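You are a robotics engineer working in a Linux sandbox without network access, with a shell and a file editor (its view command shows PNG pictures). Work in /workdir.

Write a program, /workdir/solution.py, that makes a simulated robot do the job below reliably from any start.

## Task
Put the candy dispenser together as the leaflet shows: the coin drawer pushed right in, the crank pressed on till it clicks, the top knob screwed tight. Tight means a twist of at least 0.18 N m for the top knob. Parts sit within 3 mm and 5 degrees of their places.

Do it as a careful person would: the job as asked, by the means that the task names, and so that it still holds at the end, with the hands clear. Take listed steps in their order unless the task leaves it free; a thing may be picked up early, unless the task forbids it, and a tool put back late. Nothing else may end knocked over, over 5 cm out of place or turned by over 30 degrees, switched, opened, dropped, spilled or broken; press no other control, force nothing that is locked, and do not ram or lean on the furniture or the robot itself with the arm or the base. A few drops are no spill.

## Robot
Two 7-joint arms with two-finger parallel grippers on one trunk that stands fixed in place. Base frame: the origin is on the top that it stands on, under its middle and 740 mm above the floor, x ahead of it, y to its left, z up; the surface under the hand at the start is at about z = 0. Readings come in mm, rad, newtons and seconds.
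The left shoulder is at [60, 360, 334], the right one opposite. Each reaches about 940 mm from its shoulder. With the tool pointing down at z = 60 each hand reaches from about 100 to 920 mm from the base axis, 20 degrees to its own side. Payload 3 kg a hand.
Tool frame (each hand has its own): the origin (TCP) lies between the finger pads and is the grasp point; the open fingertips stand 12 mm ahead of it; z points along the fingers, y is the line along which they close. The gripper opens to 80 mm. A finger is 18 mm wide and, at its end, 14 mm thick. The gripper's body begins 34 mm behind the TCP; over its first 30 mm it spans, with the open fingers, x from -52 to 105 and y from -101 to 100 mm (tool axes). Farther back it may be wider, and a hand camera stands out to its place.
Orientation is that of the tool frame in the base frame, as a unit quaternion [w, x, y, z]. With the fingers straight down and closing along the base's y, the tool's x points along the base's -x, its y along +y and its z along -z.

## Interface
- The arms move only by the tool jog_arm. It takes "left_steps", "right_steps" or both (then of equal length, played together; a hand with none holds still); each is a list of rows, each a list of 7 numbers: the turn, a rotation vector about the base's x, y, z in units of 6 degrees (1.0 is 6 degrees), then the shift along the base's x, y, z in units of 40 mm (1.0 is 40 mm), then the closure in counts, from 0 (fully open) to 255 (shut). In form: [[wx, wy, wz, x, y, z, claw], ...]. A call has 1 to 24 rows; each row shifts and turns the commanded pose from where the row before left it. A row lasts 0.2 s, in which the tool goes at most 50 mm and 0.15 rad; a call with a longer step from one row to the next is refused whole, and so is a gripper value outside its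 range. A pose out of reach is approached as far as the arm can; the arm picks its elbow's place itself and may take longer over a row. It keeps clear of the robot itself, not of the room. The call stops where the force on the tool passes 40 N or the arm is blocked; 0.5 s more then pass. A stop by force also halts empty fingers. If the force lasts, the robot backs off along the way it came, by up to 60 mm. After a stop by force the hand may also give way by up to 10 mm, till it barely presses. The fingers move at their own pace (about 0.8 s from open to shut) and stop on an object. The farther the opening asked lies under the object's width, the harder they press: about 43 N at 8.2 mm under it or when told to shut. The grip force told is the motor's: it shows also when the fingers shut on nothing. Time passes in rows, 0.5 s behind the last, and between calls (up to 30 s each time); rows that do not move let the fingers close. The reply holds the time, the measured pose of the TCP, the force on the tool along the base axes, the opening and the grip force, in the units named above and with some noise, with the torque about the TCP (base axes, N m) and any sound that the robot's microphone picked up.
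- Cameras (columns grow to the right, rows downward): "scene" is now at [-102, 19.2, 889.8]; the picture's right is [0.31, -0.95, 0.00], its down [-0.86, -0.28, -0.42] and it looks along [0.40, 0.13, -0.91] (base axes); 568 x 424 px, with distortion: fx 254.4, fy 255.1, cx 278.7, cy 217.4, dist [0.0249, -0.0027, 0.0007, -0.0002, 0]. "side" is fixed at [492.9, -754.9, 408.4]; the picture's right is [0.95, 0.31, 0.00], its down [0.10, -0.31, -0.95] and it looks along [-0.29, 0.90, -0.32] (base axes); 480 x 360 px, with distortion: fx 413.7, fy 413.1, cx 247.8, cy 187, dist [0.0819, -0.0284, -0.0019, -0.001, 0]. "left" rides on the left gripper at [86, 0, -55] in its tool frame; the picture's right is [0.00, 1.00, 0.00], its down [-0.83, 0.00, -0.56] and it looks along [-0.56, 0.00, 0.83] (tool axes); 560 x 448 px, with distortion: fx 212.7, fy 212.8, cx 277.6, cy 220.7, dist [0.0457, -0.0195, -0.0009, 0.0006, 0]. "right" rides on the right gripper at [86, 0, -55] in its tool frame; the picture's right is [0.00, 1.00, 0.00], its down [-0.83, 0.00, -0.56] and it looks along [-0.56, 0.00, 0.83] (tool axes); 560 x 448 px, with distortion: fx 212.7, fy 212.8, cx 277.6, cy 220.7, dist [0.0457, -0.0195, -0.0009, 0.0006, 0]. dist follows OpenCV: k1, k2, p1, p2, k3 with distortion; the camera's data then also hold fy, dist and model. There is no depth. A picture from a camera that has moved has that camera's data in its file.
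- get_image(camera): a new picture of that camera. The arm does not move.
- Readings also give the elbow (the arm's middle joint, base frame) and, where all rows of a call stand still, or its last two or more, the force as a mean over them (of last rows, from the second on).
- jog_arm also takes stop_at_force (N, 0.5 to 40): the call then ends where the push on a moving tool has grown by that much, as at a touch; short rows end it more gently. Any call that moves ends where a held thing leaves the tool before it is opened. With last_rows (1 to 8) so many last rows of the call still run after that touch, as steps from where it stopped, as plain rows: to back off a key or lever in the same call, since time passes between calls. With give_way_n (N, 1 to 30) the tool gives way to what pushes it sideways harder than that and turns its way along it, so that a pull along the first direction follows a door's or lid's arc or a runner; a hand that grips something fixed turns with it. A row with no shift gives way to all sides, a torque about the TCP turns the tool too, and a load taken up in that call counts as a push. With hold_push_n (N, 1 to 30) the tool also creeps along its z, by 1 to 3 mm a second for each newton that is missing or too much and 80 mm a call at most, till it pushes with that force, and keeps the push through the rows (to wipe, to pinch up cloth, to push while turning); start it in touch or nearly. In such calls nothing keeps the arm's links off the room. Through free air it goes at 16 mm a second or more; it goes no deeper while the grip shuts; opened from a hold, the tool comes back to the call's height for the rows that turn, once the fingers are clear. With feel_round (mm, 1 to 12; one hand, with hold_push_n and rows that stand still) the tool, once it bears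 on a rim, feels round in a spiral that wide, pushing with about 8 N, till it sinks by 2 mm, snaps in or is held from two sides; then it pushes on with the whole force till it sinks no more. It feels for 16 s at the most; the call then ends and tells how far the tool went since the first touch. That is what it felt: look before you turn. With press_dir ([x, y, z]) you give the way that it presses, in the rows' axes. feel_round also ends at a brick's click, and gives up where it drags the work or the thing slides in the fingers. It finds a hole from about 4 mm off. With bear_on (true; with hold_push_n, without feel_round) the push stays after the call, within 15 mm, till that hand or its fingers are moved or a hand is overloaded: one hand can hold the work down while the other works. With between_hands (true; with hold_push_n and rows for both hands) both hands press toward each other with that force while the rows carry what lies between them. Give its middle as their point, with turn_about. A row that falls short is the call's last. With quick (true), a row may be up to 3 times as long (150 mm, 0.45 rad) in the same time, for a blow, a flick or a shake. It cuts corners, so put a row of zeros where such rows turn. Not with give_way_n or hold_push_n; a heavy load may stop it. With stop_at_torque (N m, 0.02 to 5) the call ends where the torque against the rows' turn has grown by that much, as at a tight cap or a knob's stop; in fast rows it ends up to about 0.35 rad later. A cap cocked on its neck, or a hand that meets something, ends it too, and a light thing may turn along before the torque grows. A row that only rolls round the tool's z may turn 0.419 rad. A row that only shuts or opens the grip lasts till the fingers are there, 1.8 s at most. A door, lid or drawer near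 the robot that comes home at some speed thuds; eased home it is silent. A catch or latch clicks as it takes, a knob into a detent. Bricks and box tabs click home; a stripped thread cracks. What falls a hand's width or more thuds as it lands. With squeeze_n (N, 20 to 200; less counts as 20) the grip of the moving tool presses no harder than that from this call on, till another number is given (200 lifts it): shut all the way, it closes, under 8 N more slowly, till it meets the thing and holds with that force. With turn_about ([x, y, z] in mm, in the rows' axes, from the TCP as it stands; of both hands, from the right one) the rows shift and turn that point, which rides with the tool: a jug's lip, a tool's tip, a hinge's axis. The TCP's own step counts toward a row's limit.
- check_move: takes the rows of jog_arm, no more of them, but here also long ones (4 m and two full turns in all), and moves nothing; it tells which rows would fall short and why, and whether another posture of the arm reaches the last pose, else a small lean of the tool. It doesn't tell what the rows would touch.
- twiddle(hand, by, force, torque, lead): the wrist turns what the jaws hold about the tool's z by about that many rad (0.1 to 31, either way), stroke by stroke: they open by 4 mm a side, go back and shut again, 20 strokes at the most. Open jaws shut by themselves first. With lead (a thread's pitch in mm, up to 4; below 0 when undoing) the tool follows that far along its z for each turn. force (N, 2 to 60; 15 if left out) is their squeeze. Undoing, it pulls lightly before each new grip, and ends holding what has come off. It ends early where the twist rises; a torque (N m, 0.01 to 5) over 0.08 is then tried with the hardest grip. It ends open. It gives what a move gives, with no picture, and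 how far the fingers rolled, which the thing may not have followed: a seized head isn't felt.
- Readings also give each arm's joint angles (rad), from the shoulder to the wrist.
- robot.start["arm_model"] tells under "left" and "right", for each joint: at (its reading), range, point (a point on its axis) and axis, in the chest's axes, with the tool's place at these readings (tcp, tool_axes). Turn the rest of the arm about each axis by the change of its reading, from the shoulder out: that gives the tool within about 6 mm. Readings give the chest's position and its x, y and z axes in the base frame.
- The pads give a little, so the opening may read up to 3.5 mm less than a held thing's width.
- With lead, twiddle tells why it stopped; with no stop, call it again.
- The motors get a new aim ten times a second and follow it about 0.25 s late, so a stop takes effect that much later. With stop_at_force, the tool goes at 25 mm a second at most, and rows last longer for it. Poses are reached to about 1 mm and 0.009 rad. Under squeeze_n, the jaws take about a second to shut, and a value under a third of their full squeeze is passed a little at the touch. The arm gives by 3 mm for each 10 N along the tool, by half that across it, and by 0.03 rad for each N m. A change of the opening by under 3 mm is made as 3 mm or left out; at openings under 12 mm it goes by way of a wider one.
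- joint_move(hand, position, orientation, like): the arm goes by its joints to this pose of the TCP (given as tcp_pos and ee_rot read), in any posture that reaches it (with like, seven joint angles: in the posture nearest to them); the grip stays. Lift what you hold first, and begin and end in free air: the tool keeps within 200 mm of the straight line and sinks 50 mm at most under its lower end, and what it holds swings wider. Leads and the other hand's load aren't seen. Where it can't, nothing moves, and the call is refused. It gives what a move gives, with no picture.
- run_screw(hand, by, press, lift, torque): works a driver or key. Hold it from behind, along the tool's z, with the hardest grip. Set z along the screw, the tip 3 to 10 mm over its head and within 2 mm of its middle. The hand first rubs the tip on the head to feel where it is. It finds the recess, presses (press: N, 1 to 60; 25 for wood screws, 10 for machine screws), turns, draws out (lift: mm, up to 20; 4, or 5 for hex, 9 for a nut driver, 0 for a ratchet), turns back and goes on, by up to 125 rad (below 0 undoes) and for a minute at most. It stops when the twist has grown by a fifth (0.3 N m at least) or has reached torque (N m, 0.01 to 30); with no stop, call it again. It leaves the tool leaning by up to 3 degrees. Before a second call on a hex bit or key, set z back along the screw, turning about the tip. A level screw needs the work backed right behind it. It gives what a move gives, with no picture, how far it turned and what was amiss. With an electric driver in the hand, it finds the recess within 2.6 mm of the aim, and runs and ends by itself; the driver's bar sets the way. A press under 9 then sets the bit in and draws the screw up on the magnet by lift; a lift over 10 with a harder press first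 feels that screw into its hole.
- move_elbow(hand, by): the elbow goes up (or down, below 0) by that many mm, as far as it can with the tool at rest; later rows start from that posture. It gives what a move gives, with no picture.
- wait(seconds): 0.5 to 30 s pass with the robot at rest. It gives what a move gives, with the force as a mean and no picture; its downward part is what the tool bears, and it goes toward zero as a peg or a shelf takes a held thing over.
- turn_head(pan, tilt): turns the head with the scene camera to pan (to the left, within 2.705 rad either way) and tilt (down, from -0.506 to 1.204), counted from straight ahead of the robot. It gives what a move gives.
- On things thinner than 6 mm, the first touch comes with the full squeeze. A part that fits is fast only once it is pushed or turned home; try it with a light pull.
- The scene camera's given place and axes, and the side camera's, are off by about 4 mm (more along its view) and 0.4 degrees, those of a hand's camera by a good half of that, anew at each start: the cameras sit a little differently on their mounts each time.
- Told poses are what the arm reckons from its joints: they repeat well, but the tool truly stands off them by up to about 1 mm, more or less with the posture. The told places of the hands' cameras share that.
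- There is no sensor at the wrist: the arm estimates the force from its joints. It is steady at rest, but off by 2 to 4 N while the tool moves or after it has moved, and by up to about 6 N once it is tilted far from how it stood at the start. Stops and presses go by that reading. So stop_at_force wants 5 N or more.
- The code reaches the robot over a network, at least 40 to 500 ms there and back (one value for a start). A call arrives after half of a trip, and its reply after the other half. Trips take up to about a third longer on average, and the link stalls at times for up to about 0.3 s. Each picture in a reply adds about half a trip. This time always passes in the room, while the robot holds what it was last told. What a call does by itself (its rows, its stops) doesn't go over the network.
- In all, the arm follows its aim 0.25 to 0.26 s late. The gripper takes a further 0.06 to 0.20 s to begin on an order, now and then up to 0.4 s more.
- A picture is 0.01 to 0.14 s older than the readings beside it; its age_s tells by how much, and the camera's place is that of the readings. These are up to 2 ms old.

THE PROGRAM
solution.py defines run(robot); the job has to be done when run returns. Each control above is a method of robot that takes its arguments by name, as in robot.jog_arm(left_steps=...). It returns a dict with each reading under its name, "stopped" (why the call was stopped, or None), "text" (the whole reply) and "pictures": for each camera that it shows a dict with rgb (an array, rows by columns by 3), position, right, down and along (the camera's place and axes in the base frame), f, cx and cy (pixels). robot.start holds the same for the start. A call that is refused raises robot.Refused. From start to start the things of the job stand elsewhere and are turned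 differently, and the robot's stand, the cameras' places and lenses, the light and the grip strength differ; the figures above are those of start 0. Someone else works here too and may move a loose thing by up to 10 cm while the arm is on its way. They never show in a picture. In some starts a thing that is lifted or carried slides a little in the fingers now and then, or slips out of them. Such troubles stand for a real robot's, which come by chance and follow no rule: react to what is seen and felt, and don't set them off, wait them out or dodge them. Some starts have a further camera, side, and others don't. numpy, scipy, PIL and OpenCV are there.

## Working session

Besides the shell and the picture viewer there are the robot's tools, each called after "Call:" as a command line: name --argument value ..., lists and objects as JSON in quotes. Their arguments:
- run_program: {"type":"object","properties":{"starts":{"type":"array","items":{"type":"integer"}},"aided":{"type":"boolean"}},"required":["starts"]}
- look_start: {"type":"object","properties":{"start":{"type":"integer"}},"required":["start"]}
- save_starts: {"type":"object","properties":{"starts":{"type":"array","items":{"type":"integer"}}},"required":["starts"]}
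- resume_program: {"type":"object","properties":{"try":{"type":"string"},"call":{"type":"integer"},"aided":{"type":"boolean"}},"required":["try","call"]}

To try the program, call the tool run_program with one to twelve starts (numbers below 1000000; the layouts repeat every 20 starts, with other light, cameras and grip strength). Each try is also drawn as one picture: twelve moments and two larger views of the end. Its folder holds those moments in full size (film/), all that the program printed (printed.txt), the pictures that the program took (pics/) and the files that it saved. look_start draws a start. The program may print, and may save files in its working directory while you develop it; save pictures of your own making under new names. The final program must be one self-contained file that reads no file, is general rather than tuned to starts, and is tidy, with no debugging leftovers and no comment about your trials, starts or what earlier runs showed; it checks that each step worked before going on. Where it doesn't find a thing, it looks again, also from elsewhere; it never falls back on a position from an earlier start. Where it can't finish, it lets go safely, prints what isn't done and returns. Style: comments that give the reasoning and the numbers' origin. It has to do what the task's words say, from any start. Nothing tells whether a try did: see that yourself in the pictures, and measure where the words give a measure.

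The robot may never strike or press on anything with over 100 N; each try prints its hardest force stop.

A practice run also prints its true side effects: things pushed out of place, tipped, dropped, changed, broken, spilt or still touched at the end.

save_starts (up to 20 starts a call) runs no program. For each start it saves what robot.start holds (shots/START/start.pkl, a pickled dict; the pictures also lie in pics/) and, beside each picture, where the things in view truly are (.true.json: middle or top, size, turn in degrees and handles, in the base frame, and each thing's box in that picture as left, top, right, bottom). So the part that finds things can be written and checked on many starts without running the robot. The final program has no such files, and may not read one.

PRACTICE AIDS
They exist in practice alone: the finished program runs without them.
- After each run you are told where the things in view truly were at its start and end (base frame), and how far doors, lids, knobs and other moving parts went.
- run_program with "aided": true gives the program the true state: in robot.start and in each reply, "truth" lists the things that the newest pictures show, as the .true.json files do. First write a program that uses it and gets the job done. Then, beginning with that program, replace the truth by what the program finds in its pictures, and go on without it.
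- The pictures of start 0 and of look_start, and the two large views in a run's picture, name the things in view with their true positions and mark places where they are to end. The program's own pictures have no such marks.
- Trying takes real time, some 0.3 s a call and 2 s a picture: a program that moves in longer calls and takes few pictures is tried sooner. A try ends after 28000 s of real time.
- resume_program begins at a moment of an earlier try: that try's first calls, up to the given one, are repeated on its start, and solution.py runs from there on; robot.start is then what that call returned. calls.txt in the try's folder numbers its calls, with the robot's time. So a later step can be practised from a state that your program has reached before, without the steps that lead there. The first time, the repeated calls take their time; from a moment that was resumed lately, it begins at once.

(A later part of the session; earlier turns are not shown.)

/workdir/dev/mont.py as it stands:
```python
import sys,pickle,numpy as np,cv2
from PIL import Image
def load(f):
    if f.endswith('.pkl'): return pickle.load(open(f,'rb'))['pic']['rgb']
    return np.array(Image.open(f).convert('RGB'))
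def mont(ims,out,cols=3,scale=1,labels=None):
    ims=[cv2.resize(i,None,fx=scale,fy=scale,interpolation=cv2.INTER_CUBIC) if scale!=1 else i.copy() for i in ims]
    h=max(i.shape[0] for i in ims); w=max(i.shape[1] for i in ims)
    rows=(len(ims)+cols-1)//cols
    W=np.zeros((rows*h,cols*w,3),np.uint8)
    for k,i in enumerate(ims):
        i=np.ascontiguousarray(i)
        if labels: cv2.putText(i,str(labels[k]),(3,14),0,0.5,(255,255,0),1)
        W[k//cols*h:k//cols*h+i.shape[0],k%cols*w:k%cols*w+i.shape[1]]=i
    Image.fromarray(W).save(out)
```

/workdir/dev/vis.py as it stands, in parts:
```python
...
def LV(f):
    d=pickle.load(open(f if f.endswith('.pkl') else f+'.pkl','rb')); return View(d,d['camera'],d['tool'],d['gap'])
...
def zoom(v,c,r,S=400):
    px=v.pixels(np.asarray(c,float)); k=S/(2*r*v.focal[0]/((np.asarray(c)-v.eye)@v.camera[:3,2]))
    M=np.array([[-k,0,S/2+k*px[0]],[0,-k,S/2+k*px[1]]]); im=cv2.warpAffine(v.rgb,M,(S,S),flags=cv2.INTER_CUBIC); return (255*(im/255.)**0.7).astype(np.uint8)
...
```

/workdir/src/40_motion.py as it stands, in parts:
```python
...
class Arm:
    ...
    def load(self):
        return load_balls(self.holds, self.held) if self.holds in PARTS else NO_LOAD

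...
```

```bash
cd /workdir && ls runs/ | tail -12; grep -n "twiddle" runs/037_start138/full.txt | head -12 | cut -c1-420; echo; grep -n "twiddle" runs/037_start122/full.txt | cut -c1-420; echo;  grep -n "twiddle" runs/037_start139/full.txt | head -8| cut -c1-420; echo;  grep -n "twiddle" runs/037_start123/full.txt | head -8| cut -c1-420
```

```text
034_start117
034_start118
034_start119
034_start120
035_start104
036_start104
037_start121
037_start122
037_start123
037_start137
037_start138
037_start139
341:814.9 v70 twiddle left  {'by': 12.0, 'force': 40.0, 'torque': 0.2, 'lead': 1.0} | pos [388.7, -4.2, 283.0] F [-3.1, 0.8, -0.4] M [0.13, -0.33, -0.17] gap 41.7 | 
342:866.7 v70 twiddle left  {'by': 12.0, 'force': 40.0, 'torque': 0.2, 'lead': 1.0} | pos [388.6, -4.3, 281.2] F [-4.0, 1.2, -1.4] M [0.09, -0.51, -0.07] gap 41.7 | 
343:908.9 v70 twiddle left  {'by': 12.0, 'force': 40.0, 'torque': 0.2, 'lead': 1.0} | pos [388.3, -3.9, 280.1] F [-2.6, -0.9, 2.6] M [0.3, -0.19, -0.19] gap 41.7 | 
344:933.2 v70 twiddle left  {'by': 12.0, 'force': 40.0, 'torque': 0.2, 'lead': 1.0} | pos [388.6, -3.9, 279.9] F [-3.8, 0.3, 1.6] M [0.03, -0.23, 0.03] gap 41.7 | the twist at the wrist rose to the torque asked for
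345:952.3 v70 twiddle left  {'by': 3.0, 'force': 40.0, 'torque': 0.4, 'lead': 1.0} | pos [385.1, -2.2, 280.6] F [-2.5, -0.3, 1.5] M [0.21, -0.21, -0.08] gap 41.7 | 
352:975.5 v71 twiddle left  {'by': 12.0, 'force': 40.0, 'torque': 0.2, 'lead': 1.0} | pos [385.1, -2.0, 285.0] F [-0.4, -0.2, 1.6] M [0.16, 0.02, -0.03] gap 41.1 | the twist at the wrist rose to the torque asked for
353:994.2 v71 twiddle left  {'by': 3.0, 'force': 40.0, 'torque': 0.4, 'lead': 1.0} | pos [384.9, -1.9, 286.9] F [-2.0, -2.1, -0.3] M [0.16, -0.17, -0.07] gap 40.8 | 
361:1028.5 v72 twiddle left  {'by': 12.0, 'force': 40.0, 'torque': 0.2, 'lead': 1.0} | pos [385.3, -2.4, 285.2] F [-2.2, 1.3, -0.4] M [-0.12, -0.19, -0.08] gap 41.1 | the twist at the wrist rose to the torque asked for
362:1038.8 v72 twiddle left  {'by': 3.0, 'force': 40.0, 'torque': 0.4, 'lead': 1.0} | pos [384.4, -1.1, 287.0] F [-1.8, 0.7, 1.0] M [-0.03, -0.23, 0.16] gap 40.6 | 
372:1070.0 v73 twiddle right  {'by': 12.0, 'force': 40.0, 'torque': 0.2, 'lead': 1.0} | pos [385.3, -2.6, 284.9] F [1.8, 0.0, 0.9] M [0.05, 0.09, 0.01] gap 41.1 | the twist at the wrist rose to the torque asked for
373:1090.5 v73 twiddle right  {'by': 3.0, 'force': 40.0, 'torque': 0.4, 'lead': 1.0} | pos [384.4, -3.4, 288.4] F [1.2, 0.6, 1.5] M [-0.1, 0.12, 0.09] gap 41.5 | 
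381:1116.2 v74 twiddle right  {'by': 12.0, 'force': 40.0, 'torque': 0.2, 'lead': 1.0} | pos [384.9, -2.8, 285.1] F [-0.2, 1.1, 0.7] M [-0.15, 0.0, 0.08] gap 41.1 | the twist at the wrist rose to the torque asked for

309:815.5 v66 twiddle right  {'by': 12.0, 'force': 40.0, 'torque': 0.2, 'lead': 1.0} | pos [364.1, 149.5, 283.2] F [0.4, 0.8, -0.4] M [-0.01, -0.25, 0.08] gap 41.6 | 
310:857.6 v66 twiddle right  {'by': 12.0, 'force': 40.0, 'torque': 0.2, 'lead': 1.0} | pos [363.7, 149.4, 282.2] F [1.2, -0.2, 0.6] M [0.1, 0.09, 0.0] gap 41.6 | 
311:908.9 v66 twiddle right  {'by': 12.0, 'force': 40.0, 'torque': 0.2, 'lead': 1.0} | pos [364.4, 149.4, 281.5] F [1.4, 0.6, 0.1] M [0.07, -0.05, 0.13] gap 41.3 | 
312:923.8 v66 twiddle right  {'by': 12.0, 'force': 40.0, 'torque': 0.2, 'lead': 1.0} | pos [364.3, 149.5, 281.2] F [1.2, 0.6, -0.1] M [0.12, -0.09, 0.11] gap 41.3 | the twist at the wrist rose to the torque asked for
313:947.2 v66 twiddle right  {'by': 3.0, 'force': 40.0, 'torque': 0.4, 'lead': 1.0} | pos [363.6, 150.2, 281.7] F [1.5, 0.7, -0.7] M [0.02, -0.18, 0.27] gap 41.3 | the twist at the wrist rose to the torque asked for

389:1059.8 v75 twiddle right  {'by': 12.0, 'force': 40.0, 'torque': 0.2, 'lead': 1.0} | pos [208.5, 104.0, 282.1] F [0.3, -0.2, 0.4] M [0.06, 0.0, 0.12] gap 41.6 | 
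390:1112.5 v75 twiddle right  {'by': 12.0, 'force': 40.0, 'torque': 0.2, 'lead': 1.0} | pos [208.9, 105.1, 280.2] F [1.1, 0.4, 0.0] M [0.09, -0.08, 0.24] gap 41.6 | 
391:1153.8 v75 twiddle right  {'by': 12.0, 'force': 40.0, 'torque': 0.2, 'lead': 1.0} | pos [208.8, 105.1, 277.4] F [-0.5, -0.1, 0.6] M [0.2, -0.21, 0.16] gap 41.4 | 
392:1178.1 v75 twiddle right  {'by': 12.0, 'force': 40.0, 'torque': 0.2, 'lead': 1.0} | pos [208.9, 104.7, 276.4] F [1.3, -0.2, -0.2] M [0.2, 0.03, 0.14] gap 41.4 | the twist at the wrist rose to the torque asked for
393:1197.2 v75 twiddle right  {'by': 3.0, 'force': 40.0, 'torque': 0.4, 'lead': 1.0} | pos [208.7, 104.7, 276.6] F [1.0, -0.1, 0.6] M [0.1, -0.08, 0.1] gap 41.4 | 
401:1222.6 v76 twiddle right  {'by': 12.0, 'force': 40.0, 'torque': 0.2, 'lead': 1.0} | pos [209.1, 104.9, 285.4] F [0.4, 0.8, 0.4] M [-0.01, 0.07, 0.08] gap 41.2 | the twist at the wrist rose to the torque asked for
402:1241.9 v76 twiddle right  {'by': 3.0, 'force': 40.0, 'torque': 0.4, 'lead': 1.0} | pos [210.1, 103.6, 288.1] F [0.6, 0.9, -0.6] M [0.13, 0.0, 0.26] gap 40.7 | 
409:1266.5 v77 twiddle right  {'by': 12.0, 'force': 40.0, 'torque': 0.2, 'lead': 1.0} | pos [207.7, 105.2, 285.3] F [0.7, -0.6, 0.5] M [0.24, 0.06, 0.11] gap 41.2 | the twist at the wrist rose to the torque asked for

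463:900.2 v73 twiddle right  {'by': 12.0, 'force': 40.0, 'torque': 0.2, 'lead': 1.0} | pos [261.4, 178.0, 282.1] F [0.7, -1.6, 0.7] M [0.17, -0.09, -0.09] gap 41.6 | 
464:953.6 v73 twiddle right  {'by': 12.0, 'force': 40.0, 'torque': 0.2, 'lead': 1.0} | pos [261.3, 178.2, 279.7] F [1.5, -2.3, -1.2] M [0.16, -0.04, -0.15] gap 41.6 | 
465:1007.5 v73 twiddle right  {'by': 12.0, 'force': 40.0, 'torque': 0.2, 'lead': 1.0} | pos [261.3, 178.2, 277.4] F [0.5, -2.7, -0.9] M [0.33, -0.12, -0.08] gap 41.2 | 
466:1023.8 v73 twiddle right  {'by': 12.0, 'force': 40.0, 'torque': 0.2, 'lead': 1.0} | pos [261.2, 178.0, 276.7] F [0.7, -2.1, 1.5] M [0.19, -0.06, -0.07] gap 41.2 | the twist at the wrist rose to the torque asked for
467:1035.8 v73 twiddle right  {'by': 3.0, 'force': 40.0, 'torque': 0.4, 'lead': 1.0} | pos [261.3, 177.9, 276.8] F [0.3, -2.3, -0.2] M [0.16, 0.0, -0.1] gap 41.2 | the twist at the wrist rose to the torque asked for
```

```bash
cd /workdir && grep -h "twiddle" runs/037_start122/printed.txt runs/037_start123/printed.txt | cut -c1-200; grep -h "twiddle" runs/037_start138/printed.txt | head -9| cut -c1-200;  grep -h "twiddle" runs/037_start139/printed.txt | head -9 | cut -c1-200; grep -h "twiddle" runs/034*/printed.txt runs/03[0-3]*/printed.txt runs/028*/printed.txt | grep -v " 0.20 12" | cut -c1-200 | head -40
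```

```text
 816/ 98 v66 twiddle 0.20 12.01 None [364.1 149.5 283.2] | true-est [-0.3  0.7  4. ]
 858/ 98 v66 twiddle 0.20 12.01 None [363.7 149.4 282.2] | true-est [-0.3  0.7  2. ]
 909/ 98 v66 twiddle 0.20 12.01 None [364.4 149.4 281.5] | true-est [-0.3  0.7  0. ]
 924/ 98 v66 twiddle 0.20 1.45 the twist at the wrist rose to the torque asked for [364.3 149.5 281.2] | true-est [-0.3  0.7 -1. ]
 947/ 98 v66 twiddle 0.40 0.56 the twist at the wrist rose to the torque asked for [363.6 150.2 281.7] | true-est [-0.3  1.7 -1. ]
 900/148 v73 twiddle 0.20 12.01 None [261.4 178.  282.1] | true-est [0.8 0.  4. ]
 954/148 v73 twiddle 0.20 12.01 None [261.3 178.2 279.7] | true-est [0.8 0.  2. ]
1008/148 v73 twiddle 0.20 12.01 None [261.3 178.2 277.4] | true-est [0.8 0.  0. ]
1024/148 v73 twiddle 0.20 1.99 the twist at the wrist rose to the torque asked for [261.2 178.  276.7] | true-est [-0.2  0.  -1. ]
1036/148 v73 twiddle 0.40 0.02 the twist at the wrist rose to the torque asked for [261.3 177.9 276.8] | true-est [ 0.8  0.  -1. ]
 815/125 v70 twiddle 0.20 12.01 None [388.7  -4.2 283. ] | true-est [-1.  -0.8  4. ]
 867/125 v70 twiddle 0.20 12.01 None [388.6  -4.3 281.2] | true-est [-1.  -0.8  2. ]
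 909/125 v70 twiddle 0.20 12.01 None [388.3  -3.9 280.1] | true-est [-1.  -0.8  0. ]
 933/125 v70 twiddle 0.20 1.52 the twist at the wrist rose to the torque asked for [388.6  -3.9 279.9] | true-est [-1.  -0.8 -1. ]
 952/125 v70 twiddle 0.40 3.00 None [385.1  -2.2 280.6] | true-est [-4.   2.2 -1. ]
 976/126 v71 twiddle 0.20 0.00 the twist at the wrist rose to the torque asked for [385.1  -2.  285. ] | true-est [-0.5  0.5 -1. ]
 994/126 v71 twiddle 0.40 3.00 None [384.9  -1.9 286.9] | true-est [-0.5  0.5 -1. ]
1028/127 v72 twiddle 0.20 0.02 the twist at the wrist rose to the torque asked for [385.3  -2.4 285.2] | true-est [-0.3  0.5 -1. ]
1039/127 v72 twiddle 0.40 3.00 None [384.4  -1.1 287. ] | true-est [-0.3  0.5 -1. ]
1060/212 v75 twiddle 0.20 12.01 None [208.5 104.  282.1] | true-est [0.6 0.2 4. ]
1112/212 v75 twiddle 0.20 12.01 None [208.9 105.1 280.2] | true-est [0.6 0.2 2. ]
1154/212 v75 twiddle 0.20 12.01 None [208.8 105.1 277.4] | true-est [0.6 0.2 0. ]
1178/212 v75 twiddle 0.20 1.54 the twist at the wrist rose to the torque asked for [208.9 104.7 276.4] | true-est [ 0.6  0.2 -1. ]
1197/212 v75 twiddle 0.40 3.00 None [208.7 104.7 276.6] | true-est [ 0.6  0.2 -1. ]
1223/213 v76 twiddle 0.20 0.00 the twist at the wrist rose to the torque asked for [209.1 104.9 285.4] | true-est [ 0.2 -0.  -1. ]
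1242/213 v76 twiddle 0.40 3.00 None [210.1 103.6 288.1] | true-est [ 0.2 -0.  -1. ]
1266/214 v77 twiddle 0.20 0.04 the twist at the wrist rose to the torque asked for [207.7 105.2 285.3] | true-est [ 0.8  0.1 -1. ]
1292/214 v77 twiddle 0.40 3.00 None [209.6 103.9 288.7] | true-est [ 1.8 -1.9 -1. ]
1101/119 v73 twiddle 0.20 1.55 the twist at the wrist rose to the torque asked for [387.2  25.7 276. ] | true-est [-0.5 -0.9 -1. ]
1116/119 v73 twiddle 0.40 0.45 the twist at the wrist rose to the torque asked for [387.3  27.  276.4] | true-est [ 0.5 -0.9 -1. ]
 846/105 v67 twiddle 0.20 1.55 the twist at the wrist rose to the torque asked for [407.1  65.3 278.1] | true-est [ 0.8 -1.1 -1. ]
 858/105 v67 twiddle 0.40 0.02 the twist at the wrist rose to the torque asked for [407.2  65.2 277.9] | true-est [ 0.8 -1.1 -1. ]
```

```bash
cd /workdir && sed -n 1,200p runs/037_start121/printed.txt | cut -c1-220 | sed -n 40,150p
```

```text
 212/ 58 v18 take crank left lean -14 cost 1.23
 213/ 59 v19 find crank 0.90 | true-est [ 2.  -0.3 -0. ] yaw 1
 216/ 59 v20 lying crank 0.71 59 | true-est [ 1.2 -0.8 -0. ] yaw 1
 249/ 61 v20 take crank left lean 52 cost 0.77
 250/ 61 v21 find crank 0.89 | true-est [ 1.6 -0.6 -0. ] yaw 0
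 253/ 61 v22 lying crank 0.72 60 | true-est [ 1.   0.9 -0. ] yaw -1
 269/ 63 v23 base 0.64 554 | true-est [1.4 1.1 0.3] yaw 0
 274/ 63 v24 base 0.51 350 | true-est [0.8 0.4 0.1] yaw 1
 279/ 63 v24 holder right lean -25 0.18
 295/ 63 v25 base 0.49 349 | true-est [ 0.6  0.1 -0. ] yaw 1
 295/ 63 v25 in hand crank 45.30 (0.49, 54, array([-0.9,  0. , -0.3]), array([-0.2,  0.3,  0.1])) (0.65, 56, array([-4.9, -1.1,  4.3]), array([ -0.3, -19.3,   1. ])) | true-est [ 1.1  0.5 -0.7] yaw -1
 308/ 63 v25 on pin 2.08 | true-est [-0.4  0.5 -0.5] yaw -1
 310/ 63 v25    > heard: snap
 310/ 63 v25 push 14.00 True
 324/ 63 v25 STEP putting on the dispensing wheel
 334/ 65 v25 take wheel left lean 47 cost 0.82
 335/ 65 v26 find wheel 0.92 | true-est [ 0. -3.  0.] yaw 0
 335/ 65 v26 find globe 0.01 | true-est [375.  -77.    0.5]
 339/ 65 v27 lying wheel 0.99 225 | true-est [-0.3 -0.6 -0. ] yaw -0
 348/ 65 v27    > stopped in row 10 (left hand): the held thing left the tool; the commanded pose is now the measured one
 348/ 65 v27 SETBACK it slipped out of the fingers [d01]
 357/ 67 v28 find wheel 0.93 | true-est [ 2. -2.  0.] yaw 3
 361/ 69 v28 take wheel left lean 47 cost 0.15
 363/ 69 v29 find wheel 0.91 | true-est [ 3. -1.  0.] yaw 3
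 363/ 69 v29 find globe 0.01 | true-est [363.  -80.    0.5]
 366/ 69 v30 lying wheel 0.94 219 | true-est [ 0.4 -0.5 -0. ] yaw 0
 388/ 70 v32 base 0.71 533 | true-est [ 1.3 -0.3 -0.3] yaw 0
 388/ 70 v32 rod [ 0.5  0.1 -0. ] 0.76 88
 388/ 70 v32 in hand wheel 19.80 (0.65, 140, array([ 0.1, -0. , -0.5]), array([ 0. , -0.2, -0.1])) (0.74, 143, array([ 0.4,  0.1, -0.7]), array([-3.3, -0.8,  2.8])) | true-est [1.  0.5 0.1] yaw -5
 397/ 70 v32 threading 258.00 | true-est [ 0.3  0.1 -0.8] yaw -0
 402/ 70 v32 down 0.00 | true-est [ 0.3 -0.  -0.3] yaw -0
 406/ 70 v33 seated wheel [-0.1 -0.2 -1.9] [-0.4 -0.2 -0.8] 0.90 222 | true-est [ 0.4 -0.1  0. ] yaw -1
 408/ 70 v33 STEP putting on the guard plate
 412/ 71 v33 take guard left lean 47 cost 0.54
 413/ 72 v34 find guard 0.89 | true-est [5. 1. 0.] yaw -3
 417/ 72 v35 lying guard 1.00 248 | true-est [ 1.3  0.8 -0. ] yaw 0
 440/ 72 v37 base 0.80 545 | true-est [0.9 0.9 0.1] yaw 0
 440/ 72 v37 rod [ 0.2  0.6 -0. ] 0.77 88
 440/ 73 v37 in hand guard 20.90 (0.62, 151, array([-1.6,  0.1, -0.9]), array([-0. , -0.4, -0. ])) (0.78, 150, array([-1.6,  0.1, -0.9]), array([-2.9, -0.5,  2.6])) | true-est [1.4 1.8 0.8] yaw -4
 447/ 73 v37 threading 258.00 | true-est [-0.4  0.4  1.2] yaw -0
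 452/ 73 v37 down 0.00 | true-est [-0.4  0.3  1.4] yaw -0
 456/ 73 v38 seated guard [ 0.3 -1.  -1.3] [-0.3 -0.3  5.9] 0.89 245 | true-est [1. 1. 0.] yaw 6
 458/ 73 v38 STEP putting on the globe gasket
 462/ 75 v38 take gasket left lean 47 cost 0.15
 465/ 75 v39 find gasket 0.80 | true-est [ 1.  -3.   0.3]
 468/ 75 v40 lying gasket 0.87 165 | true-est [-0.2 -0.4  0.3]
 487/ 76 v42 base 0.54 715 | true-est [ 1.7 -0.1 -0.1] yaw 0
 487/ 76 v42 rod [ 0.7 -0.2 -0. ] 0.79 88
 487/ 76 v42 in hand gasket 6.90 (0.99, 125, array([2.8, 0.1, 1.2]), array([ 0. , -0.3,  0.5])) (0.99, 125, array([2.5, 0.3, 2. ]), array([ 0.6, -0.4,  0.7])) | true-est [-2.3  0.7  2. ]
 492/ 76 v43 base 0.57 142 | true-est [ 0.3 -0.2  0.1] yaw 0
 492/ 76 v43 in hand gasket 6.90 (0.75, 127, array([-0.1,  0. ,  0.1]), array([ 0.1, -0.1,  0.1])) (0.76, 126, array([-0.6,  0.1,  0.3]), array([ 0.2, -0.1,  0.6])) | true-est [0.4 0.2 0.1]
 502/ 76 v43 down 0.00 | true-est [0.9 0.8 0. ]
 505/ 76 v44 seated gasket 0.00 | true-est [ 1.4 -0.1  0.3]
 507/ 76 v44 STEP putting on the globe
 510/ 77 v44 take globe left lean 0 cost 0.91
 511/ 77 v45 find globe 0.74 | true-est [0.  1.  0.5]
 514/ 77 v46 lying globe 0.63 385 | true-est [1.  0.  0.5]
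 529/ 77 v46    > heard: thud
 529/ 77 v46    > stopped in row 12 (left hand): the held thing left the tool; the commanded pose is now the measured one
 529/ 77 v46 SETBACK it slipped out of the fingers [d02]
 537/ 78 v47 find globe 0.11 | true-est [ 9.  11.  12.5]
 549/ 79 v48 find globe 0.55 | true-est [ 3.   2.  12.5]
 560/ 80 v48 take globe left lean 0 cost 0.88
 562/ 80 v49 find globe 0.77 | true-est [ 1.   3.  12.5]
 565/ 80 v50 lying globe 0.18 383 | true-est [ 0.9  5.6 12.5]
 565/ 80 v50 find globe 0.72 | true-est [ 1.   3.  12.5]
 572/ 80 v50 SETBACK the jaws did not shut on it [d03]
 585/ 81 v51 find globe 0.07 | true-est [ -20.  1098.   372.5]
 590/ 82 v52 find globe 0.14 | true-est [-239.   930.   372.5]
 594/ 83 v53 find globe 0.06 | true-est [ 133.  1092.   372.5]
 598/ 84 v54 find globe 0.06 | true-est [280.  717.  372.5]
 603/ 85 v55 find globe 0.06 | true-est [-242.   924.   372.5]
 612/ 86 v57 find globe 0.46 | true-est [-115.    10.   257.5]
 617/ 87 v57 take globe left lean 0 cost 0.87
 618/ 87 v58 find globe 0.54 | true-est [ -13.  -110.   346.5]
 618/ 87 v58 SETBACK the globe has been moved [d04]
 622/ 88 v58 take globe left lean 0 cost 0.91
 624/ 88 v59 find globe 0.60 | true-est [-146.    41.   346.5]
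 624/ 88 v59 SETBACK the globe has been moved [d05]
 627/ 89 v59 take globe left lean 0 cost 0.85
 628/ 89 v60 find globe 0.00 | true-est [155.  -46.  346.5]
 631/ 89 v61 lying globe 0.08 383 | true-est [25.9 28.8 78.5]
 631/ 89 v61 find globe 0.36 | true-est [-7.  25.  78.5]
 631/ 89 v61 SETBACK the globe has been moved [d06]
 640/ 90 v62 find globe 0.62 | true-est [ 34.  117.  256.5]
 644/ 91 v62 take globe left lean 0 cost 0.80
 646/ 91 v63 find globe 0.00 | true-est [-16.  -10.  347.5]
 648/ 91 v64 lying globe 0.08 382 | true-est [-3.  36.1 77.5]
 648/ 91 v64 find globe 0.51 | true-est [-17.  -13.   77.5]
 648/ 91 v64 SETBACK the globe has been moved [d07]
 655/ 92 v65 find globe 0.64 | true-est [ 33.   77.  256.5]
 659/ 93 v65 take globe left lean 0 cost 0.83
 660/ 93 v66 find globe 0.05 | true-est [ 25.  165.  347.5]
 663/ 93 v67 lying globe 0.09 382 | true-est [42.  15.1 78.5]
 663/ 93 v67 find globe 0.15 | true-est [24.  54.  78.5]
 663/ 93 v67 SETBACK it is not where it was [d08]
 670/ 94 v68 find globe 0.65 | true-est [ 85.  152.  256.5]
 682/104 v68 take globe left lean -14 cost 4.66
 684/104 v69 find globe 0.03 | true-est [-42.   80.  349.5]
 686/104 v70 lying globe 0.06 373 | true-est [41.5 15.7 81.5]
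 686/104 v70 find globe 0.25 | true-est [-22.   35.   81.5]
 686/104 v70 SETBACK the globe has been moved [d09]
 695/105 v71 find globe 0.65 | true-est [119.  -44.  256.5]
 699/106 v71 take globe left lean 0 cost 3.49
 701/106 v72 find globe 0.68 | true-est [-107.    30.   347.5]
 701/106 v72 SETBACK the globe has been moved [d10]
 705/107 v72 take globe left lean 0 cost 0.84
 706/107 v73 find globe 0.17 | true-est [-39.  140.  347.5]
 709/107 v74 lying globe 0.07 384 | true-est [43.3 -8.7 78.5]
 709/107 v74 find globe 0.08 | true-est [ 37.  115.   78.5]
 709/107 v74 SETBACK it is not where it was [d11]
```

```bash
cd /workdir && cat dev/vis.py && ls runs/037_start121 | head -100 | tr '\n' ' ' && python3 -c "
import pickle
for k in (46,48,49,50,51):
    d=pickle.load(open('runs/037_start121/v%03d.pkl'%k,'rb')); print(k,d['T'].get('globe'))
"
```

```text
import sys,glob,pickle,json; sys.path.insert(0,'/workdir/dev')
from mont import mont
for _f in sorted(glob.glob('/workdir/src/*.py')): exec(compile(open(_f).read(),_f,'exec'))
np.set_printoptions(precision=2,suppress=True,linewidth=200)
def draw(view,shape,frame,size=None,scale=4,hide=True,flip=True,extra=()):
    e=shape(carry(inverse(frame),view.eye),frame[2,:3]).placed(frame)
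    if hide: e=e.only(~view.hidden(e.point))
    px=view.pixels(e.point); px=px[view.inside(px)]
    if len(px)==0: px=np.array([view.centre])
    c=(px.min(0)+px.max(0))/2; r=max((px.max(0)-px.min(0)).max()/2*1.2,20)
    S=size or int(2*r*scale); s=S/(2*r)
    M=np.array([[s,0,S/2-s*c[0]],[0,s,S/2-s*c[1]]])
    im=cv2.warpAffine(view.rgb,M,(S,S),flags=cv2.INTER_CUBIC)
    for p in px@M[:,:2].T+M[:,2]: cv2.circle(im,(int(p[0]*16),int(p[1]*16)),16,(0,255,255),-1,cv2.LINE_AA,4)
    return im[::-1,::-1].copy() if flip else im
def told(pic): return pose(pic['position'],Rotation.from_matrix(np.array([pic['right'],pic['down'],pic['along']]).T).as_matrix())
def LV(f):
    d=pickle.load(open(f if f.endswith('.pkl') else f+'.pkl','rb')); return View(d,d['camera'],d['tool'],d['gap'])
def plane(v,o,a,b,ar,br,s,grid=None):
    u=np.arange(ar[0],ar[1],s); w=np.arange(br[1],br[0],-s)
    P=np.asarray(o,float)+u[None,:,None]*np.asarray(a,float)+w[:,None,None]*np.asarray(b,float)
    m=v.pixels(P).astype(np.float32)
    im=cv2.remap(v.rgb,m[...,0],m[...,1],cv2.INTER_CUBIC)
    im=(255*(im/255.)**0.6).astype(np.uint8)
    if grid:
        ov=im.copy()
        for g in np.arange(np.ceil(ar[0]/grid)*grid,ar[1],grid):
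            X=int(round((g-ar[0])/s)); cv2.line(ov,(X,0),(X,im.shape[0]),(0,255,255),1)
        for g in np.arange(np.ceil(br[0]/grid)*grid,br[1],grid):
            Y=int(round((br[1]-g)/s)); cv2.line(ov,(0,Y),(im.shape[1],Y),(0,255,255),1)
        im=cv2.addWeighted(im,0.75,ov,0.25,0)
        for g in np.arange(np.ceil(ar[0]/grid/2)*grid*2,ar[1],grid*2): cv2.putText(im,'%g'%g,(int((g-ar[0])/s)-8,im.shape[0]-4),0,0.35,(255,255,0),1)
        for g in np.arange(np.ceil(br[0]/grid/2)*grid*2,br[1],grid*2): cv2.putText(im,'%g'%g,(0,int((br[1]-g)/s)+4),0,0.35,(255,255,0),1)
    return im
def side(v,c,ar,br,s,grid=5):
    d=np.asarray(c,float)-v.eye; a=level(bearing(d)-math.pi/2); return plane(v,c,a,UP,ar,br,s,grid)
def zoom(v,c,r,S=400):
    px=v.pixels(np.asarray(c,float)); k=S/(2*r*v.focal[0]/((np.asarray(c)-v.eye)@v.camera[:3,2]))
    M=np.array([[-k,0,S/2+k*px[0]],[0,-k,S/2+k*px[1]]]); im=cv2.warpAffine(v.rgb,M,(S,S),flags=cv2.INTER_CUBIC); return (255*(im/255.)**0.7).astype(np.uint8)
def log(*a,at=None):
    if VERB: print('   ',*['%.2f'%x if isinstance(x,(float,np.floating)) else x for x in a],flush=True)
import os; VERB=os.environ.get('V')
calls.txt d01.pkl d02.pkl d03.pkl d04.pkl d05.pkl d06.pkl d07.pkl d08.pkl d09.pkl d10.pkl d11.pkl film film.png full.txt pics printed.txt solution.py v001.pkl v002.pkl v003.pkl v004.pkl v005.pkl v006.pkl v007.pkl v008.pkl v009.pkl v010.pkl v011.pkl v012.pkl v013.pkl v014.pkl v015.pkl v016.pkl v017.pkl v018.pkl v019.pkl v020.pkl v021.pkl v022.pkl v023.pkl v024.pkl v025.pkl v026.pkl v027.pkl v028.pkl v029.pkl v030.pkl v031.pkl v032.pkl v033.pkl v034.pkl v035.pkl v036.pkl v037.pkl v038.pkl v039.pkl v040.pkl v041.pkl v042.pkl v043.pkl v044.pkl v045.pkl v046.pkl v047.pkl v048.pkl v049.pkl v050.pkl v051.pkl v052.pkl v053.pkl v054.pkl v055.pkl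 v056.pkl v057.pkl v058.pkl v059.pkl v060.pkl v061.pkl v062.pkl v063.pkl v064.pkl v065.pkl v066.pkl v067.pkl v068.pkl v069.pkl v070.pkl v071.pkl v072.pkl v073.pkl v074.pkl 46 {'name': 'dispenser globe', 'centre': [491.0, 204.0, 53.0], 'size': [121.0, 121.0, 105.0], 'yaw': -100.0, 'tilt': 0, 'foot_top_z': [0.0, 105.0]}
48 {'name': 'dispenser globe', 'centre': [336.0, -91.0, 65.0], 'size': [121.0, 121.0, 105.0], 'yaw': -136.0, 'tilt': 42, 'foot_top_z': [-19.0, 150.0]}
49 {'name': 'dispenser globe', 'centre': [336.0, -91.0, 65.0], 'size': [121.0, 121.0, 105.0], 'yaw': -136.0, 'tilt': 42, 'foot_top_z': [-19.0, 150.0]}
50 {'name': 'dispenser globe', 'centre': [336.0, -91.0, 65.0], 'size': [121.0, 121.0, 105.0], 'yaw': -136.0, 'tilt': 42, 'foot_top_z': [-19.0, 150.0]}
51 {'name': 'dispenser globe', 'centre': [265.0, 660.0, 425.0], 'size': [121.0, 121.0, 105.0], 'yaw': -30.0, 'tilt': 21, 'foot_top_z': [354.0, 496.0]}
```

```bash
cd /workdir && cat > /tmp/a.py <<'E'
exec(open('dev/vis.py').read())
ims=[]
for k,c in ((46,[491,204,53]),(48,[336,-91,65]),(49,[336,-91,65]),(50,[336,-91,65])):
    v=LV('runs/037_start121/v%03d'%k); ims.append(zoom(v,c,90,450))
im=np.vstack([np.hstack(ims[:2]),np.hstack(ims[2:])])
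cv2.imwrite('/tmp/g.png',im[...,::-1])
E
python3 /tmp/a.py; grep -n "v46\|v50" runs/037_start121/full.txt | cut -c1-260; grep -h "globe" runs/034_start103/printed.txt runs/034_start104/printed.txt | grep -v "find\|STEP" | cut -c1-200 | head -20; ls runs | tr '\n' ' '
```

```text
204:516.1 v46 jog_arm left 5 rows d=[ -0.8   0.3 -39.3] claw 0  | pos [490.3, 204.1, 137.1] F [0.1, -1.1, 0.3] M [0.09, -0.18, 0.19] gap 80.0 | 
205:519.2 v46 jog_arm left 12 rows d=[ -0.3  -0.1 -25.4] claw 0 {'stop_at_force': 8.0} | pos [490.2, 204.0, 112.4] F [-1.3, -1.6, -0.5] M [0.1, -0.28, 0.13] gap 80.0 | 
206:520.5 v46 jog_arm left 3 rows d=[-0.2 -0.  -0.7] claw 0  | pos [490.3, 204.1, 111.4] F [-0.9, -2.0, -0.2] M [0.12, -0.27, 0.1] gap 80.0 | 
207:521.7 v46 jog_arm left 3 rows d=[-0.3 -0.1  0.3] claw 0  | pos [490.3, 204.1, 111.4] F [-0.9, -2.2, 0.1] M [0.13, -0.27, 0.1] gap 80.0 | 
208:523.0 v46 jog_arm left 3 rows d=[-0.3 -0.1  0.3] claw 0  | pos [489.2, 203.7, 112.5] F [-0.7, -1.2, -0.6] M [0.15, -0.21, -0.13] gap 80.0 | 
209:524.2 v46 jog_arm left 3 rows d=[ 0.8  0.3 -0.8] claw 0  | pos [490.3, 204.0, 111.5] F [-0.8, -1.6, -0.2] M [0.04, -0.32, 0.15] gap 80.0 | 
210:525.8 v46 jog_arm left 1 rows d=[0. 0. 0.] claw 255  | pos [490.4, 204.0, 111.5] F [-0.4, -1.4, 0.0] M [0.03, -0.27, 0.15] gap 66.3 | 
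211:528.7 v46 jog_arm left 17 rows d=[  2.    0.7 334. ] claw 255  | pos [491.4, 204.0, 297.6] F [-0.6, -1.1, -1.1] M [0.12, -0.23, -0.16] gap 5.0 | stopped in row 12 (left hand): the held thing left the tool; the commanded pose is now the measured one
212:530.0 v46 jog_arm left 1 rows d=[0. 0. 0.] claw 182  | pos [491.4, 203.8, 297.2] F [-0.6, -1.6, -1.1] M [0.11, -0.26, -0.08] gap 23.0 | 
213:532.9 v46 jog_arm left 11 rows d=[  1.    0.9 148.3] claw 182  | pos [492.0, 205.0, 445.8] F [-1.3, -1.8, -0.9] M [0.2, -0.17, 0.05] gap 23.0 | 
214:535.5 v46 joint_move left   | pos [532.2, 204.2, 352.1] F [0.6, -1.4, 1.3] M [-0.04, -0.25, -0.12] gap 23.0 | 
215:537.3 v46 jog_arm left 1 rows d=[0. 0. 0.] claw 0  | pos [532.1, 204.4, 352.0] F [0.6, -1.4, 1.2] M [-0.11, -0.2, -0.07] gap 79.9 | 
226:566.9 v50 jog_arm left 5 rows d=[  2.6  -3.2 -39.3] claw 0  | pos [335.8, -96.8, 137.9] F [0.0, -1.7, -0.3] M [0.05, -0.14, -0.02] gap 79.9 | 
227:570.0 v50 jog_arm left 12 rows d=[ -0.7   0.2 -26.2] claw 0 {'stop_at_force': 8.0} | pos [335.1, -97.1, 111.5] F [-0.4, -2.4, -0.4] M [0.18, -0.07, 0.09] gap 79.9 | 
228:571.6 v50 jog_arm left 1 rows d=[0. 0. 0.] claw 255  | pos [335.1, -96.9, 110.6] F [0.5, -2.3, -0.2] M [0.09, -0.03, 0.13] gap 12.0 | 
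229:572.7 v50 jog_arm left 1 rows d=[0. 0. 0.] claw 159  | pos [335.1, -96.9, 111.1] F [0.5, -2.7, -1.4] M [0.13, -0.09, 0.04] gap 30.1 | 
230:576.7 v50 jog_arm left 17 rows d=[ -2.3   5.9 334.6] claw 159  | pos [333.0, -90.9, 445.5] F [-1.9, -2.4, -4.0] M [0.22, -0.2, -0.1] gap 30.1 | 
231:579.4 v50 joint_move left   | pos [501.3, 320.3, 469.3] F [-1.2, -2.6, -1.9] M [-0.02, -0.21, 0.05] gap 30.1 | 
232:581.3 v50 joint_move left   | pos [289.7, 639.5, 469.9] F [-0.3, -1.5, -1.2] M [0.26, -0.08, 0.04] gap 30.1 | 
233:583.7 v50 joint_move right   | pos [373.6, -92.3, 351.8] F [-0.4, -1.6, 0.1] M [0.33, -0.07, -0.02] gap 79.9 | 
234:584.8 v50 jog_arm right 1 rows d=[0. 0. 0.] claw 0  | pos [373.9, -93.1, 352.1] F [-0.6, -1.2, -0.2] M [0.19, 0.03, 0.07] gap 79.9 | 
  22/ 43 v4 station [199.8 175.9] 30 ['globe'] 2.10 5.60
  54/ 51 v4 take globe right lean 30 cost 0.56
  59/ 51 v6 lying globe 0.78 392 | true-est [ 0.9 -1.   0.5]
  84/ 74 v7 station [210. 175.] 30 ['globe'] 2.10 5.50
 115/ 81 v7 take globe left lean 51 cost 0.61
 120/ 82 v9 lying globe 0.16 392 | true-est [2.4 1.9 5.5]
 135/103 v10 station [210. 175.] 30 ['globe'] 2.10 5.50
 164/110 v10 take globe left lean 42 cost 0.60
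 168/110 v12 lying globe 0.18 392 | true-est [-3.   4.8  4.5]
 182/133 v13 station [199.8 175.9] 30 ['globe'] 2.10 5.70
 214/141 v13 take globe left lean 51 cost 0.59
 217/141 v15 lying globe 0.18 392 | true-est [-2.7  5.   4.5]
 231/163 v16 station [199.8 175.9] 30 ['globe'] 2.10 5.30
 267/171 v16 take globe right lean 30 cost 0.81
 273/172 v18 lying globe 0.15 392 | true-est [-1.6  4.7  4.5]
 298/196 v19 station [199.8 175.9] 30 ['globe'] 2.00 5.80
 336/203 v19 take globe right lean -27 cost 0.93
 341/204 v21 lying globe 0.13 367 | true-est [-0.6 -7.8  5.5]
 341/204 v21 SETBACK the globe has been moved [d06]
 353/228 v22 station [199.8 175.9] 30 ['globe'] 2.00 5.70
002_start1 003_start2 004_start2 005_start4 006_start6 007_start6 008_start3 009_start6 012_start4 013_start18 014_start18 015_start4 016_start24 017_start16 017_start6 018_start16 019_start16 020_start16 021_start16 022_start3 022_start6 023_start18 023_start6 024_start100 024_start101 024_start102 024_start103 025_start104 025_start105 025_start106 025_start107 025_start108 025_start109 025_start110 025_start111 025_start112 025_start113 025_start114 025_start115 026_start116 027_start116 028_start103 028_start116 029_start103 030_start103 031_start103 031_start104 031_start117 031_start118 031_start119 031_start120 032_start103 033_start118 034_start103 034_start104 034_start117 034_start118 034_start119 034_start120 035_start104 036_start104 037_start121 037_start122 037_start123 037_start137 037_start138 037_start139 
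```

View /tmp/g.png

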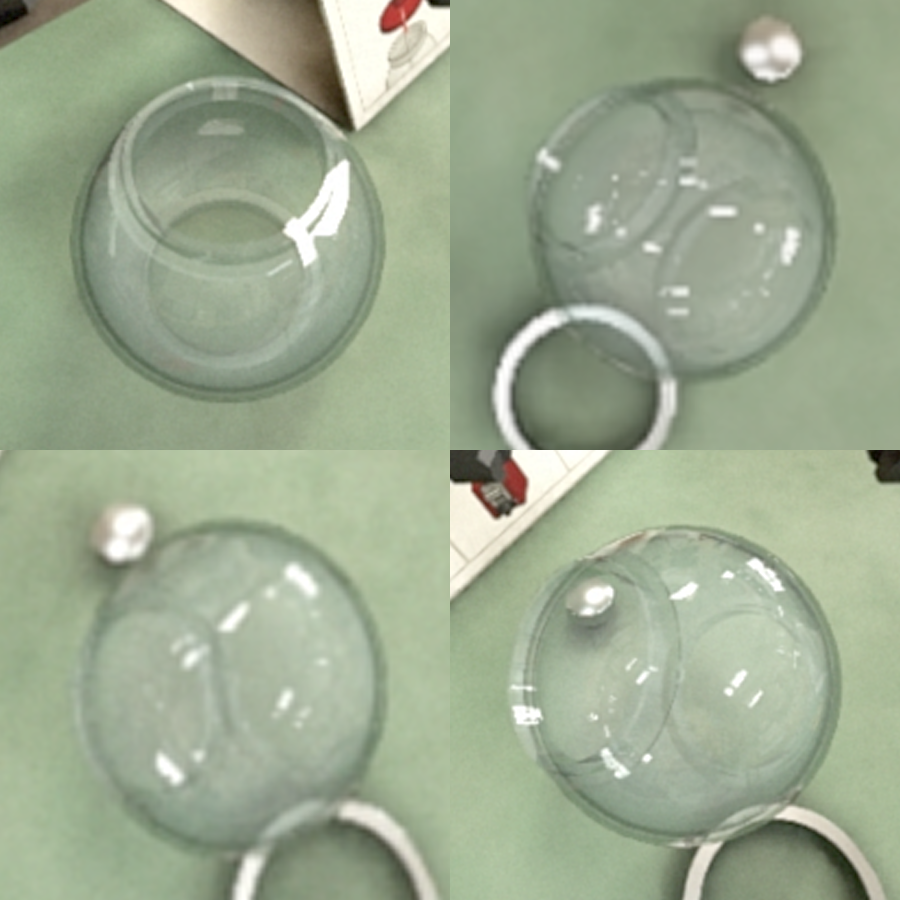

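```bash
cd /workdir && for d in runs/028* runs/029* runs/03[0147]*; do echo "$d takes=$(grep -c ' take ' $d/printed.txt) end=$(grep -c 'put together' $d/printed.txt) | $(grep -B6 'slipped out' $d/printed.txt | grep -E ' lying |in hand' | awk '{print $(NF>0?3:1), $4, $5}' | tr '\n' ';' | cut -c1-150) | slid: $(grep -c 'it slid' $d/printed.txt)"; done; grep -c "" runs/037_start137/printed.txt; sed -n 20,75p runs/037_start137/printed.txt | cut -c1-200
```

```text
runs/028_start103 takes=1 end=0 |  | slid: 0
runs/028_start116 takes=11 end=1 | v18 lying crank; | slid: 0
runs/029_start103 takes=0 end=0 |  | slid: 0
runs/030_start103 takes=0 end=0 |  | slid: 0
runs/031_start103 takes=2 end=0 |  | slid: 0
runs/031_start104 takes=10 end=0 |  | slid: 0
runs/031_start117 takes=2 end=0 |  | slid: 0
runs/031_start118 takes=3 end=0 |  | slid: 0
runs/031_start119 takes=5 end=0 |  | slid: 0
runs/031_start120 takes=6 end=0 |  | slid: 1
runs/034_start103 takes=7 end=0 | v6 lying globe; | slid: 0
runs/034_start104 takes=8 end=0 | v45 lying globe; | slid: 0
runs/034_start117 takes=2 end=0 |  | slid: 0
runs/034_start118 takes=19 end=0 |  | slid: 0
runs/034_start119 takes=3 end=0 |  | slid: 0
runs/034_start120 takes=12 end=1 |  | slid: 0
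runs/037_start121 takes=17 end=0 | v27 lying wheel;v46 lying globe; | slid: 0
runs/037_start122 takes=11 end=1 |  | slid: 0
runs/037_start123 takes=13 end=1 | v11 lying drawer; | slid: 0
runs/037_start137 takes=4 end=0 | lying knob 0.65;lying crank 0.67; | slid: 0
runs/037_start138 takes=13 end=0 |  | slid: 0
runs/037_start139 takes=16 end=0 |  | slid: 0
80
  40/ 37 v5 station [460. 100.] 150 [] 0.20 inf
  40/ 37 v5 station [510. 100.] 45 [] 0.50 inf
  40/ 43 v5 station [510. 100.] -150 [] 0.50 2.60
  73/ 44 v6 base 0.96 391 | true-est [-0.3 -0.5  0.5] yaw -1
  94/ 44 v6 SETBACK the left hand did not get where it was sent [d01]
 105/ 45 v7 find base 0.93 | true-est [-1. -4.  0.] yaw -75
 105/ 45 v7 front [None, None, None, None]
 109/ 46 v8 front [np.float64(1.0), None, None, None]
 117/ 47 v9 front [np.float64(1.0), None, None, np.float64(0.0)]
 117/ 47 v9 here inf
 117/ 60 v9 station [503.7 100.2] 45 [] 0.00 inf
 117/ 64 v9 station [503.7 100.2] -150 [] 0.00 2.10
 140/ 64 v10 base 0.96 385 | true-est [-0.2  0.2  0.8] yaw 0
 174/ 65 v11 find base 0.95 | true-est [-5.  0.  0.] yaw -151
 174/ 65 v11 front [None, None, None, None]
 178/ 66 v12 front [np.float64(1.0), None, None, None]
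 185/ 66 v13 front [np.float64(1.0), None, None, np.float64(1.0)]
 192/ 67 v14 front [np.float64(1.0), np.float64(1.0), None, np.float64(1.0)]
 192/ 71 v14 here 2.13
 192/ 71 v14 STEP putting on the coin drawer
 216/ 88 v14 take drawer left lean 42 cost 4.46
 218/ 88 v15 find drawer 0.89 | true-est [ 0.8 -1.4  0. ] yaw -2
 218/ 88 v15 find globe 0.67 | true-est [ 2.  -2.   0.5]
 221/ 88 v16 lying drawer 0.95 156 | true-est [ 0.8 -1.5 -0. ] yaw -0
 250/ 89 v16 take drawer left lean 45 cost 1.39
 252/ 90 v17 find drawer 0.90 | true-est [-2.1  1.   0. ] yaw 0
 252/ 90 v17 find globe 0.01 | true-est [  18.  -362.     0.5]
 254/ 90 v18 lying drawer 0.81 159 | true-est [-1.5  0.6 -0. ] yaw 0
 272/ 90 v19 base 0.68 550 | true-est [-0.7 -0.3  0.8] yaw -1
 277/ 90 v20 base 0.79 247 | true-est [-0.  -0.5  0.3] yaw -0
 282/ 91 v21 doorstep 0.63 [0.4 0.2 0. ] | true-est [-0.2 -0.5 -0. ] yaw 0
 282/ 91 v21 base 0.68 178 | true-est [ 0.1 -0.3 -0.6] yaw -0
 299/ 91 v22 base 0.57 233 | true-est [ 0.5  0.  -2.3] yaw -0
 299/ 91 v22 deep 0.00 0.56 9.34 | true-est [-0.3 -0.  -0.2] yaw -1
 304/ 91 v22 STEP pushing the drawer home
 306/ 91 v23 base 0.75 556 | true-est [-1.  -0.3  0.5] yaw -0
 311/ 91 v24 base 0.59 216 | true-est [ 0.2 -0.5 -0.3] yaw -0
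 321/ 92 v25 base 0.50 285 | true-est [ 0.3  0.3 -2.1] yaw -0
 321/ 92 v25 out 0.28 [-6.7 -4.5  1.7] | true-est [-0.3 -0.5  0. ] yaw -0
 325/ 92 v25 STEP putting on the crank
 338/103 v25 take knob left lean 0 cost 0.35
 339/103 v26 find knob 0.93 | true-est [ 0. -1.  0.]
 341/103 v27 lying knob 0.65 91 | true-est [-0.3 -0.6 -0. ]
 379/108 v27 take crank left lean -27 cost 3.52
 381/109 v28 find crank 0.82 | true-est [-3.2 -1.5 -0. ] yaw -9
 384/109 v29 lying crank 0.67 61 | true-est [-2.5 -2.8 -0. ] yaw -1
 398/109 v29    > heard: thud
 398/109 v29    > stopped in row 15 (left hand): the held thing left the tool; the commanded pose is now the measured one
 398/109 v29 SETBACK it slipped out of the fingers [d02]
 410/113 v30 find crank 0.63 | true-est [217.7 -30.   -0. ] yaw -70
 410/117 v30 SETBACK no arm can get there [d03]
 410/121 v30 SETBACK no arm can get there [d04]
 410/125 v30 SETBACK no arm can get there [d05]
 410/129 v30 SETBACK no arm can get there [d06]
 410/133 v30 SETBACK no arm can get there [d07]
 410/137 v30 SETBACK no arm can get there [d08]
```

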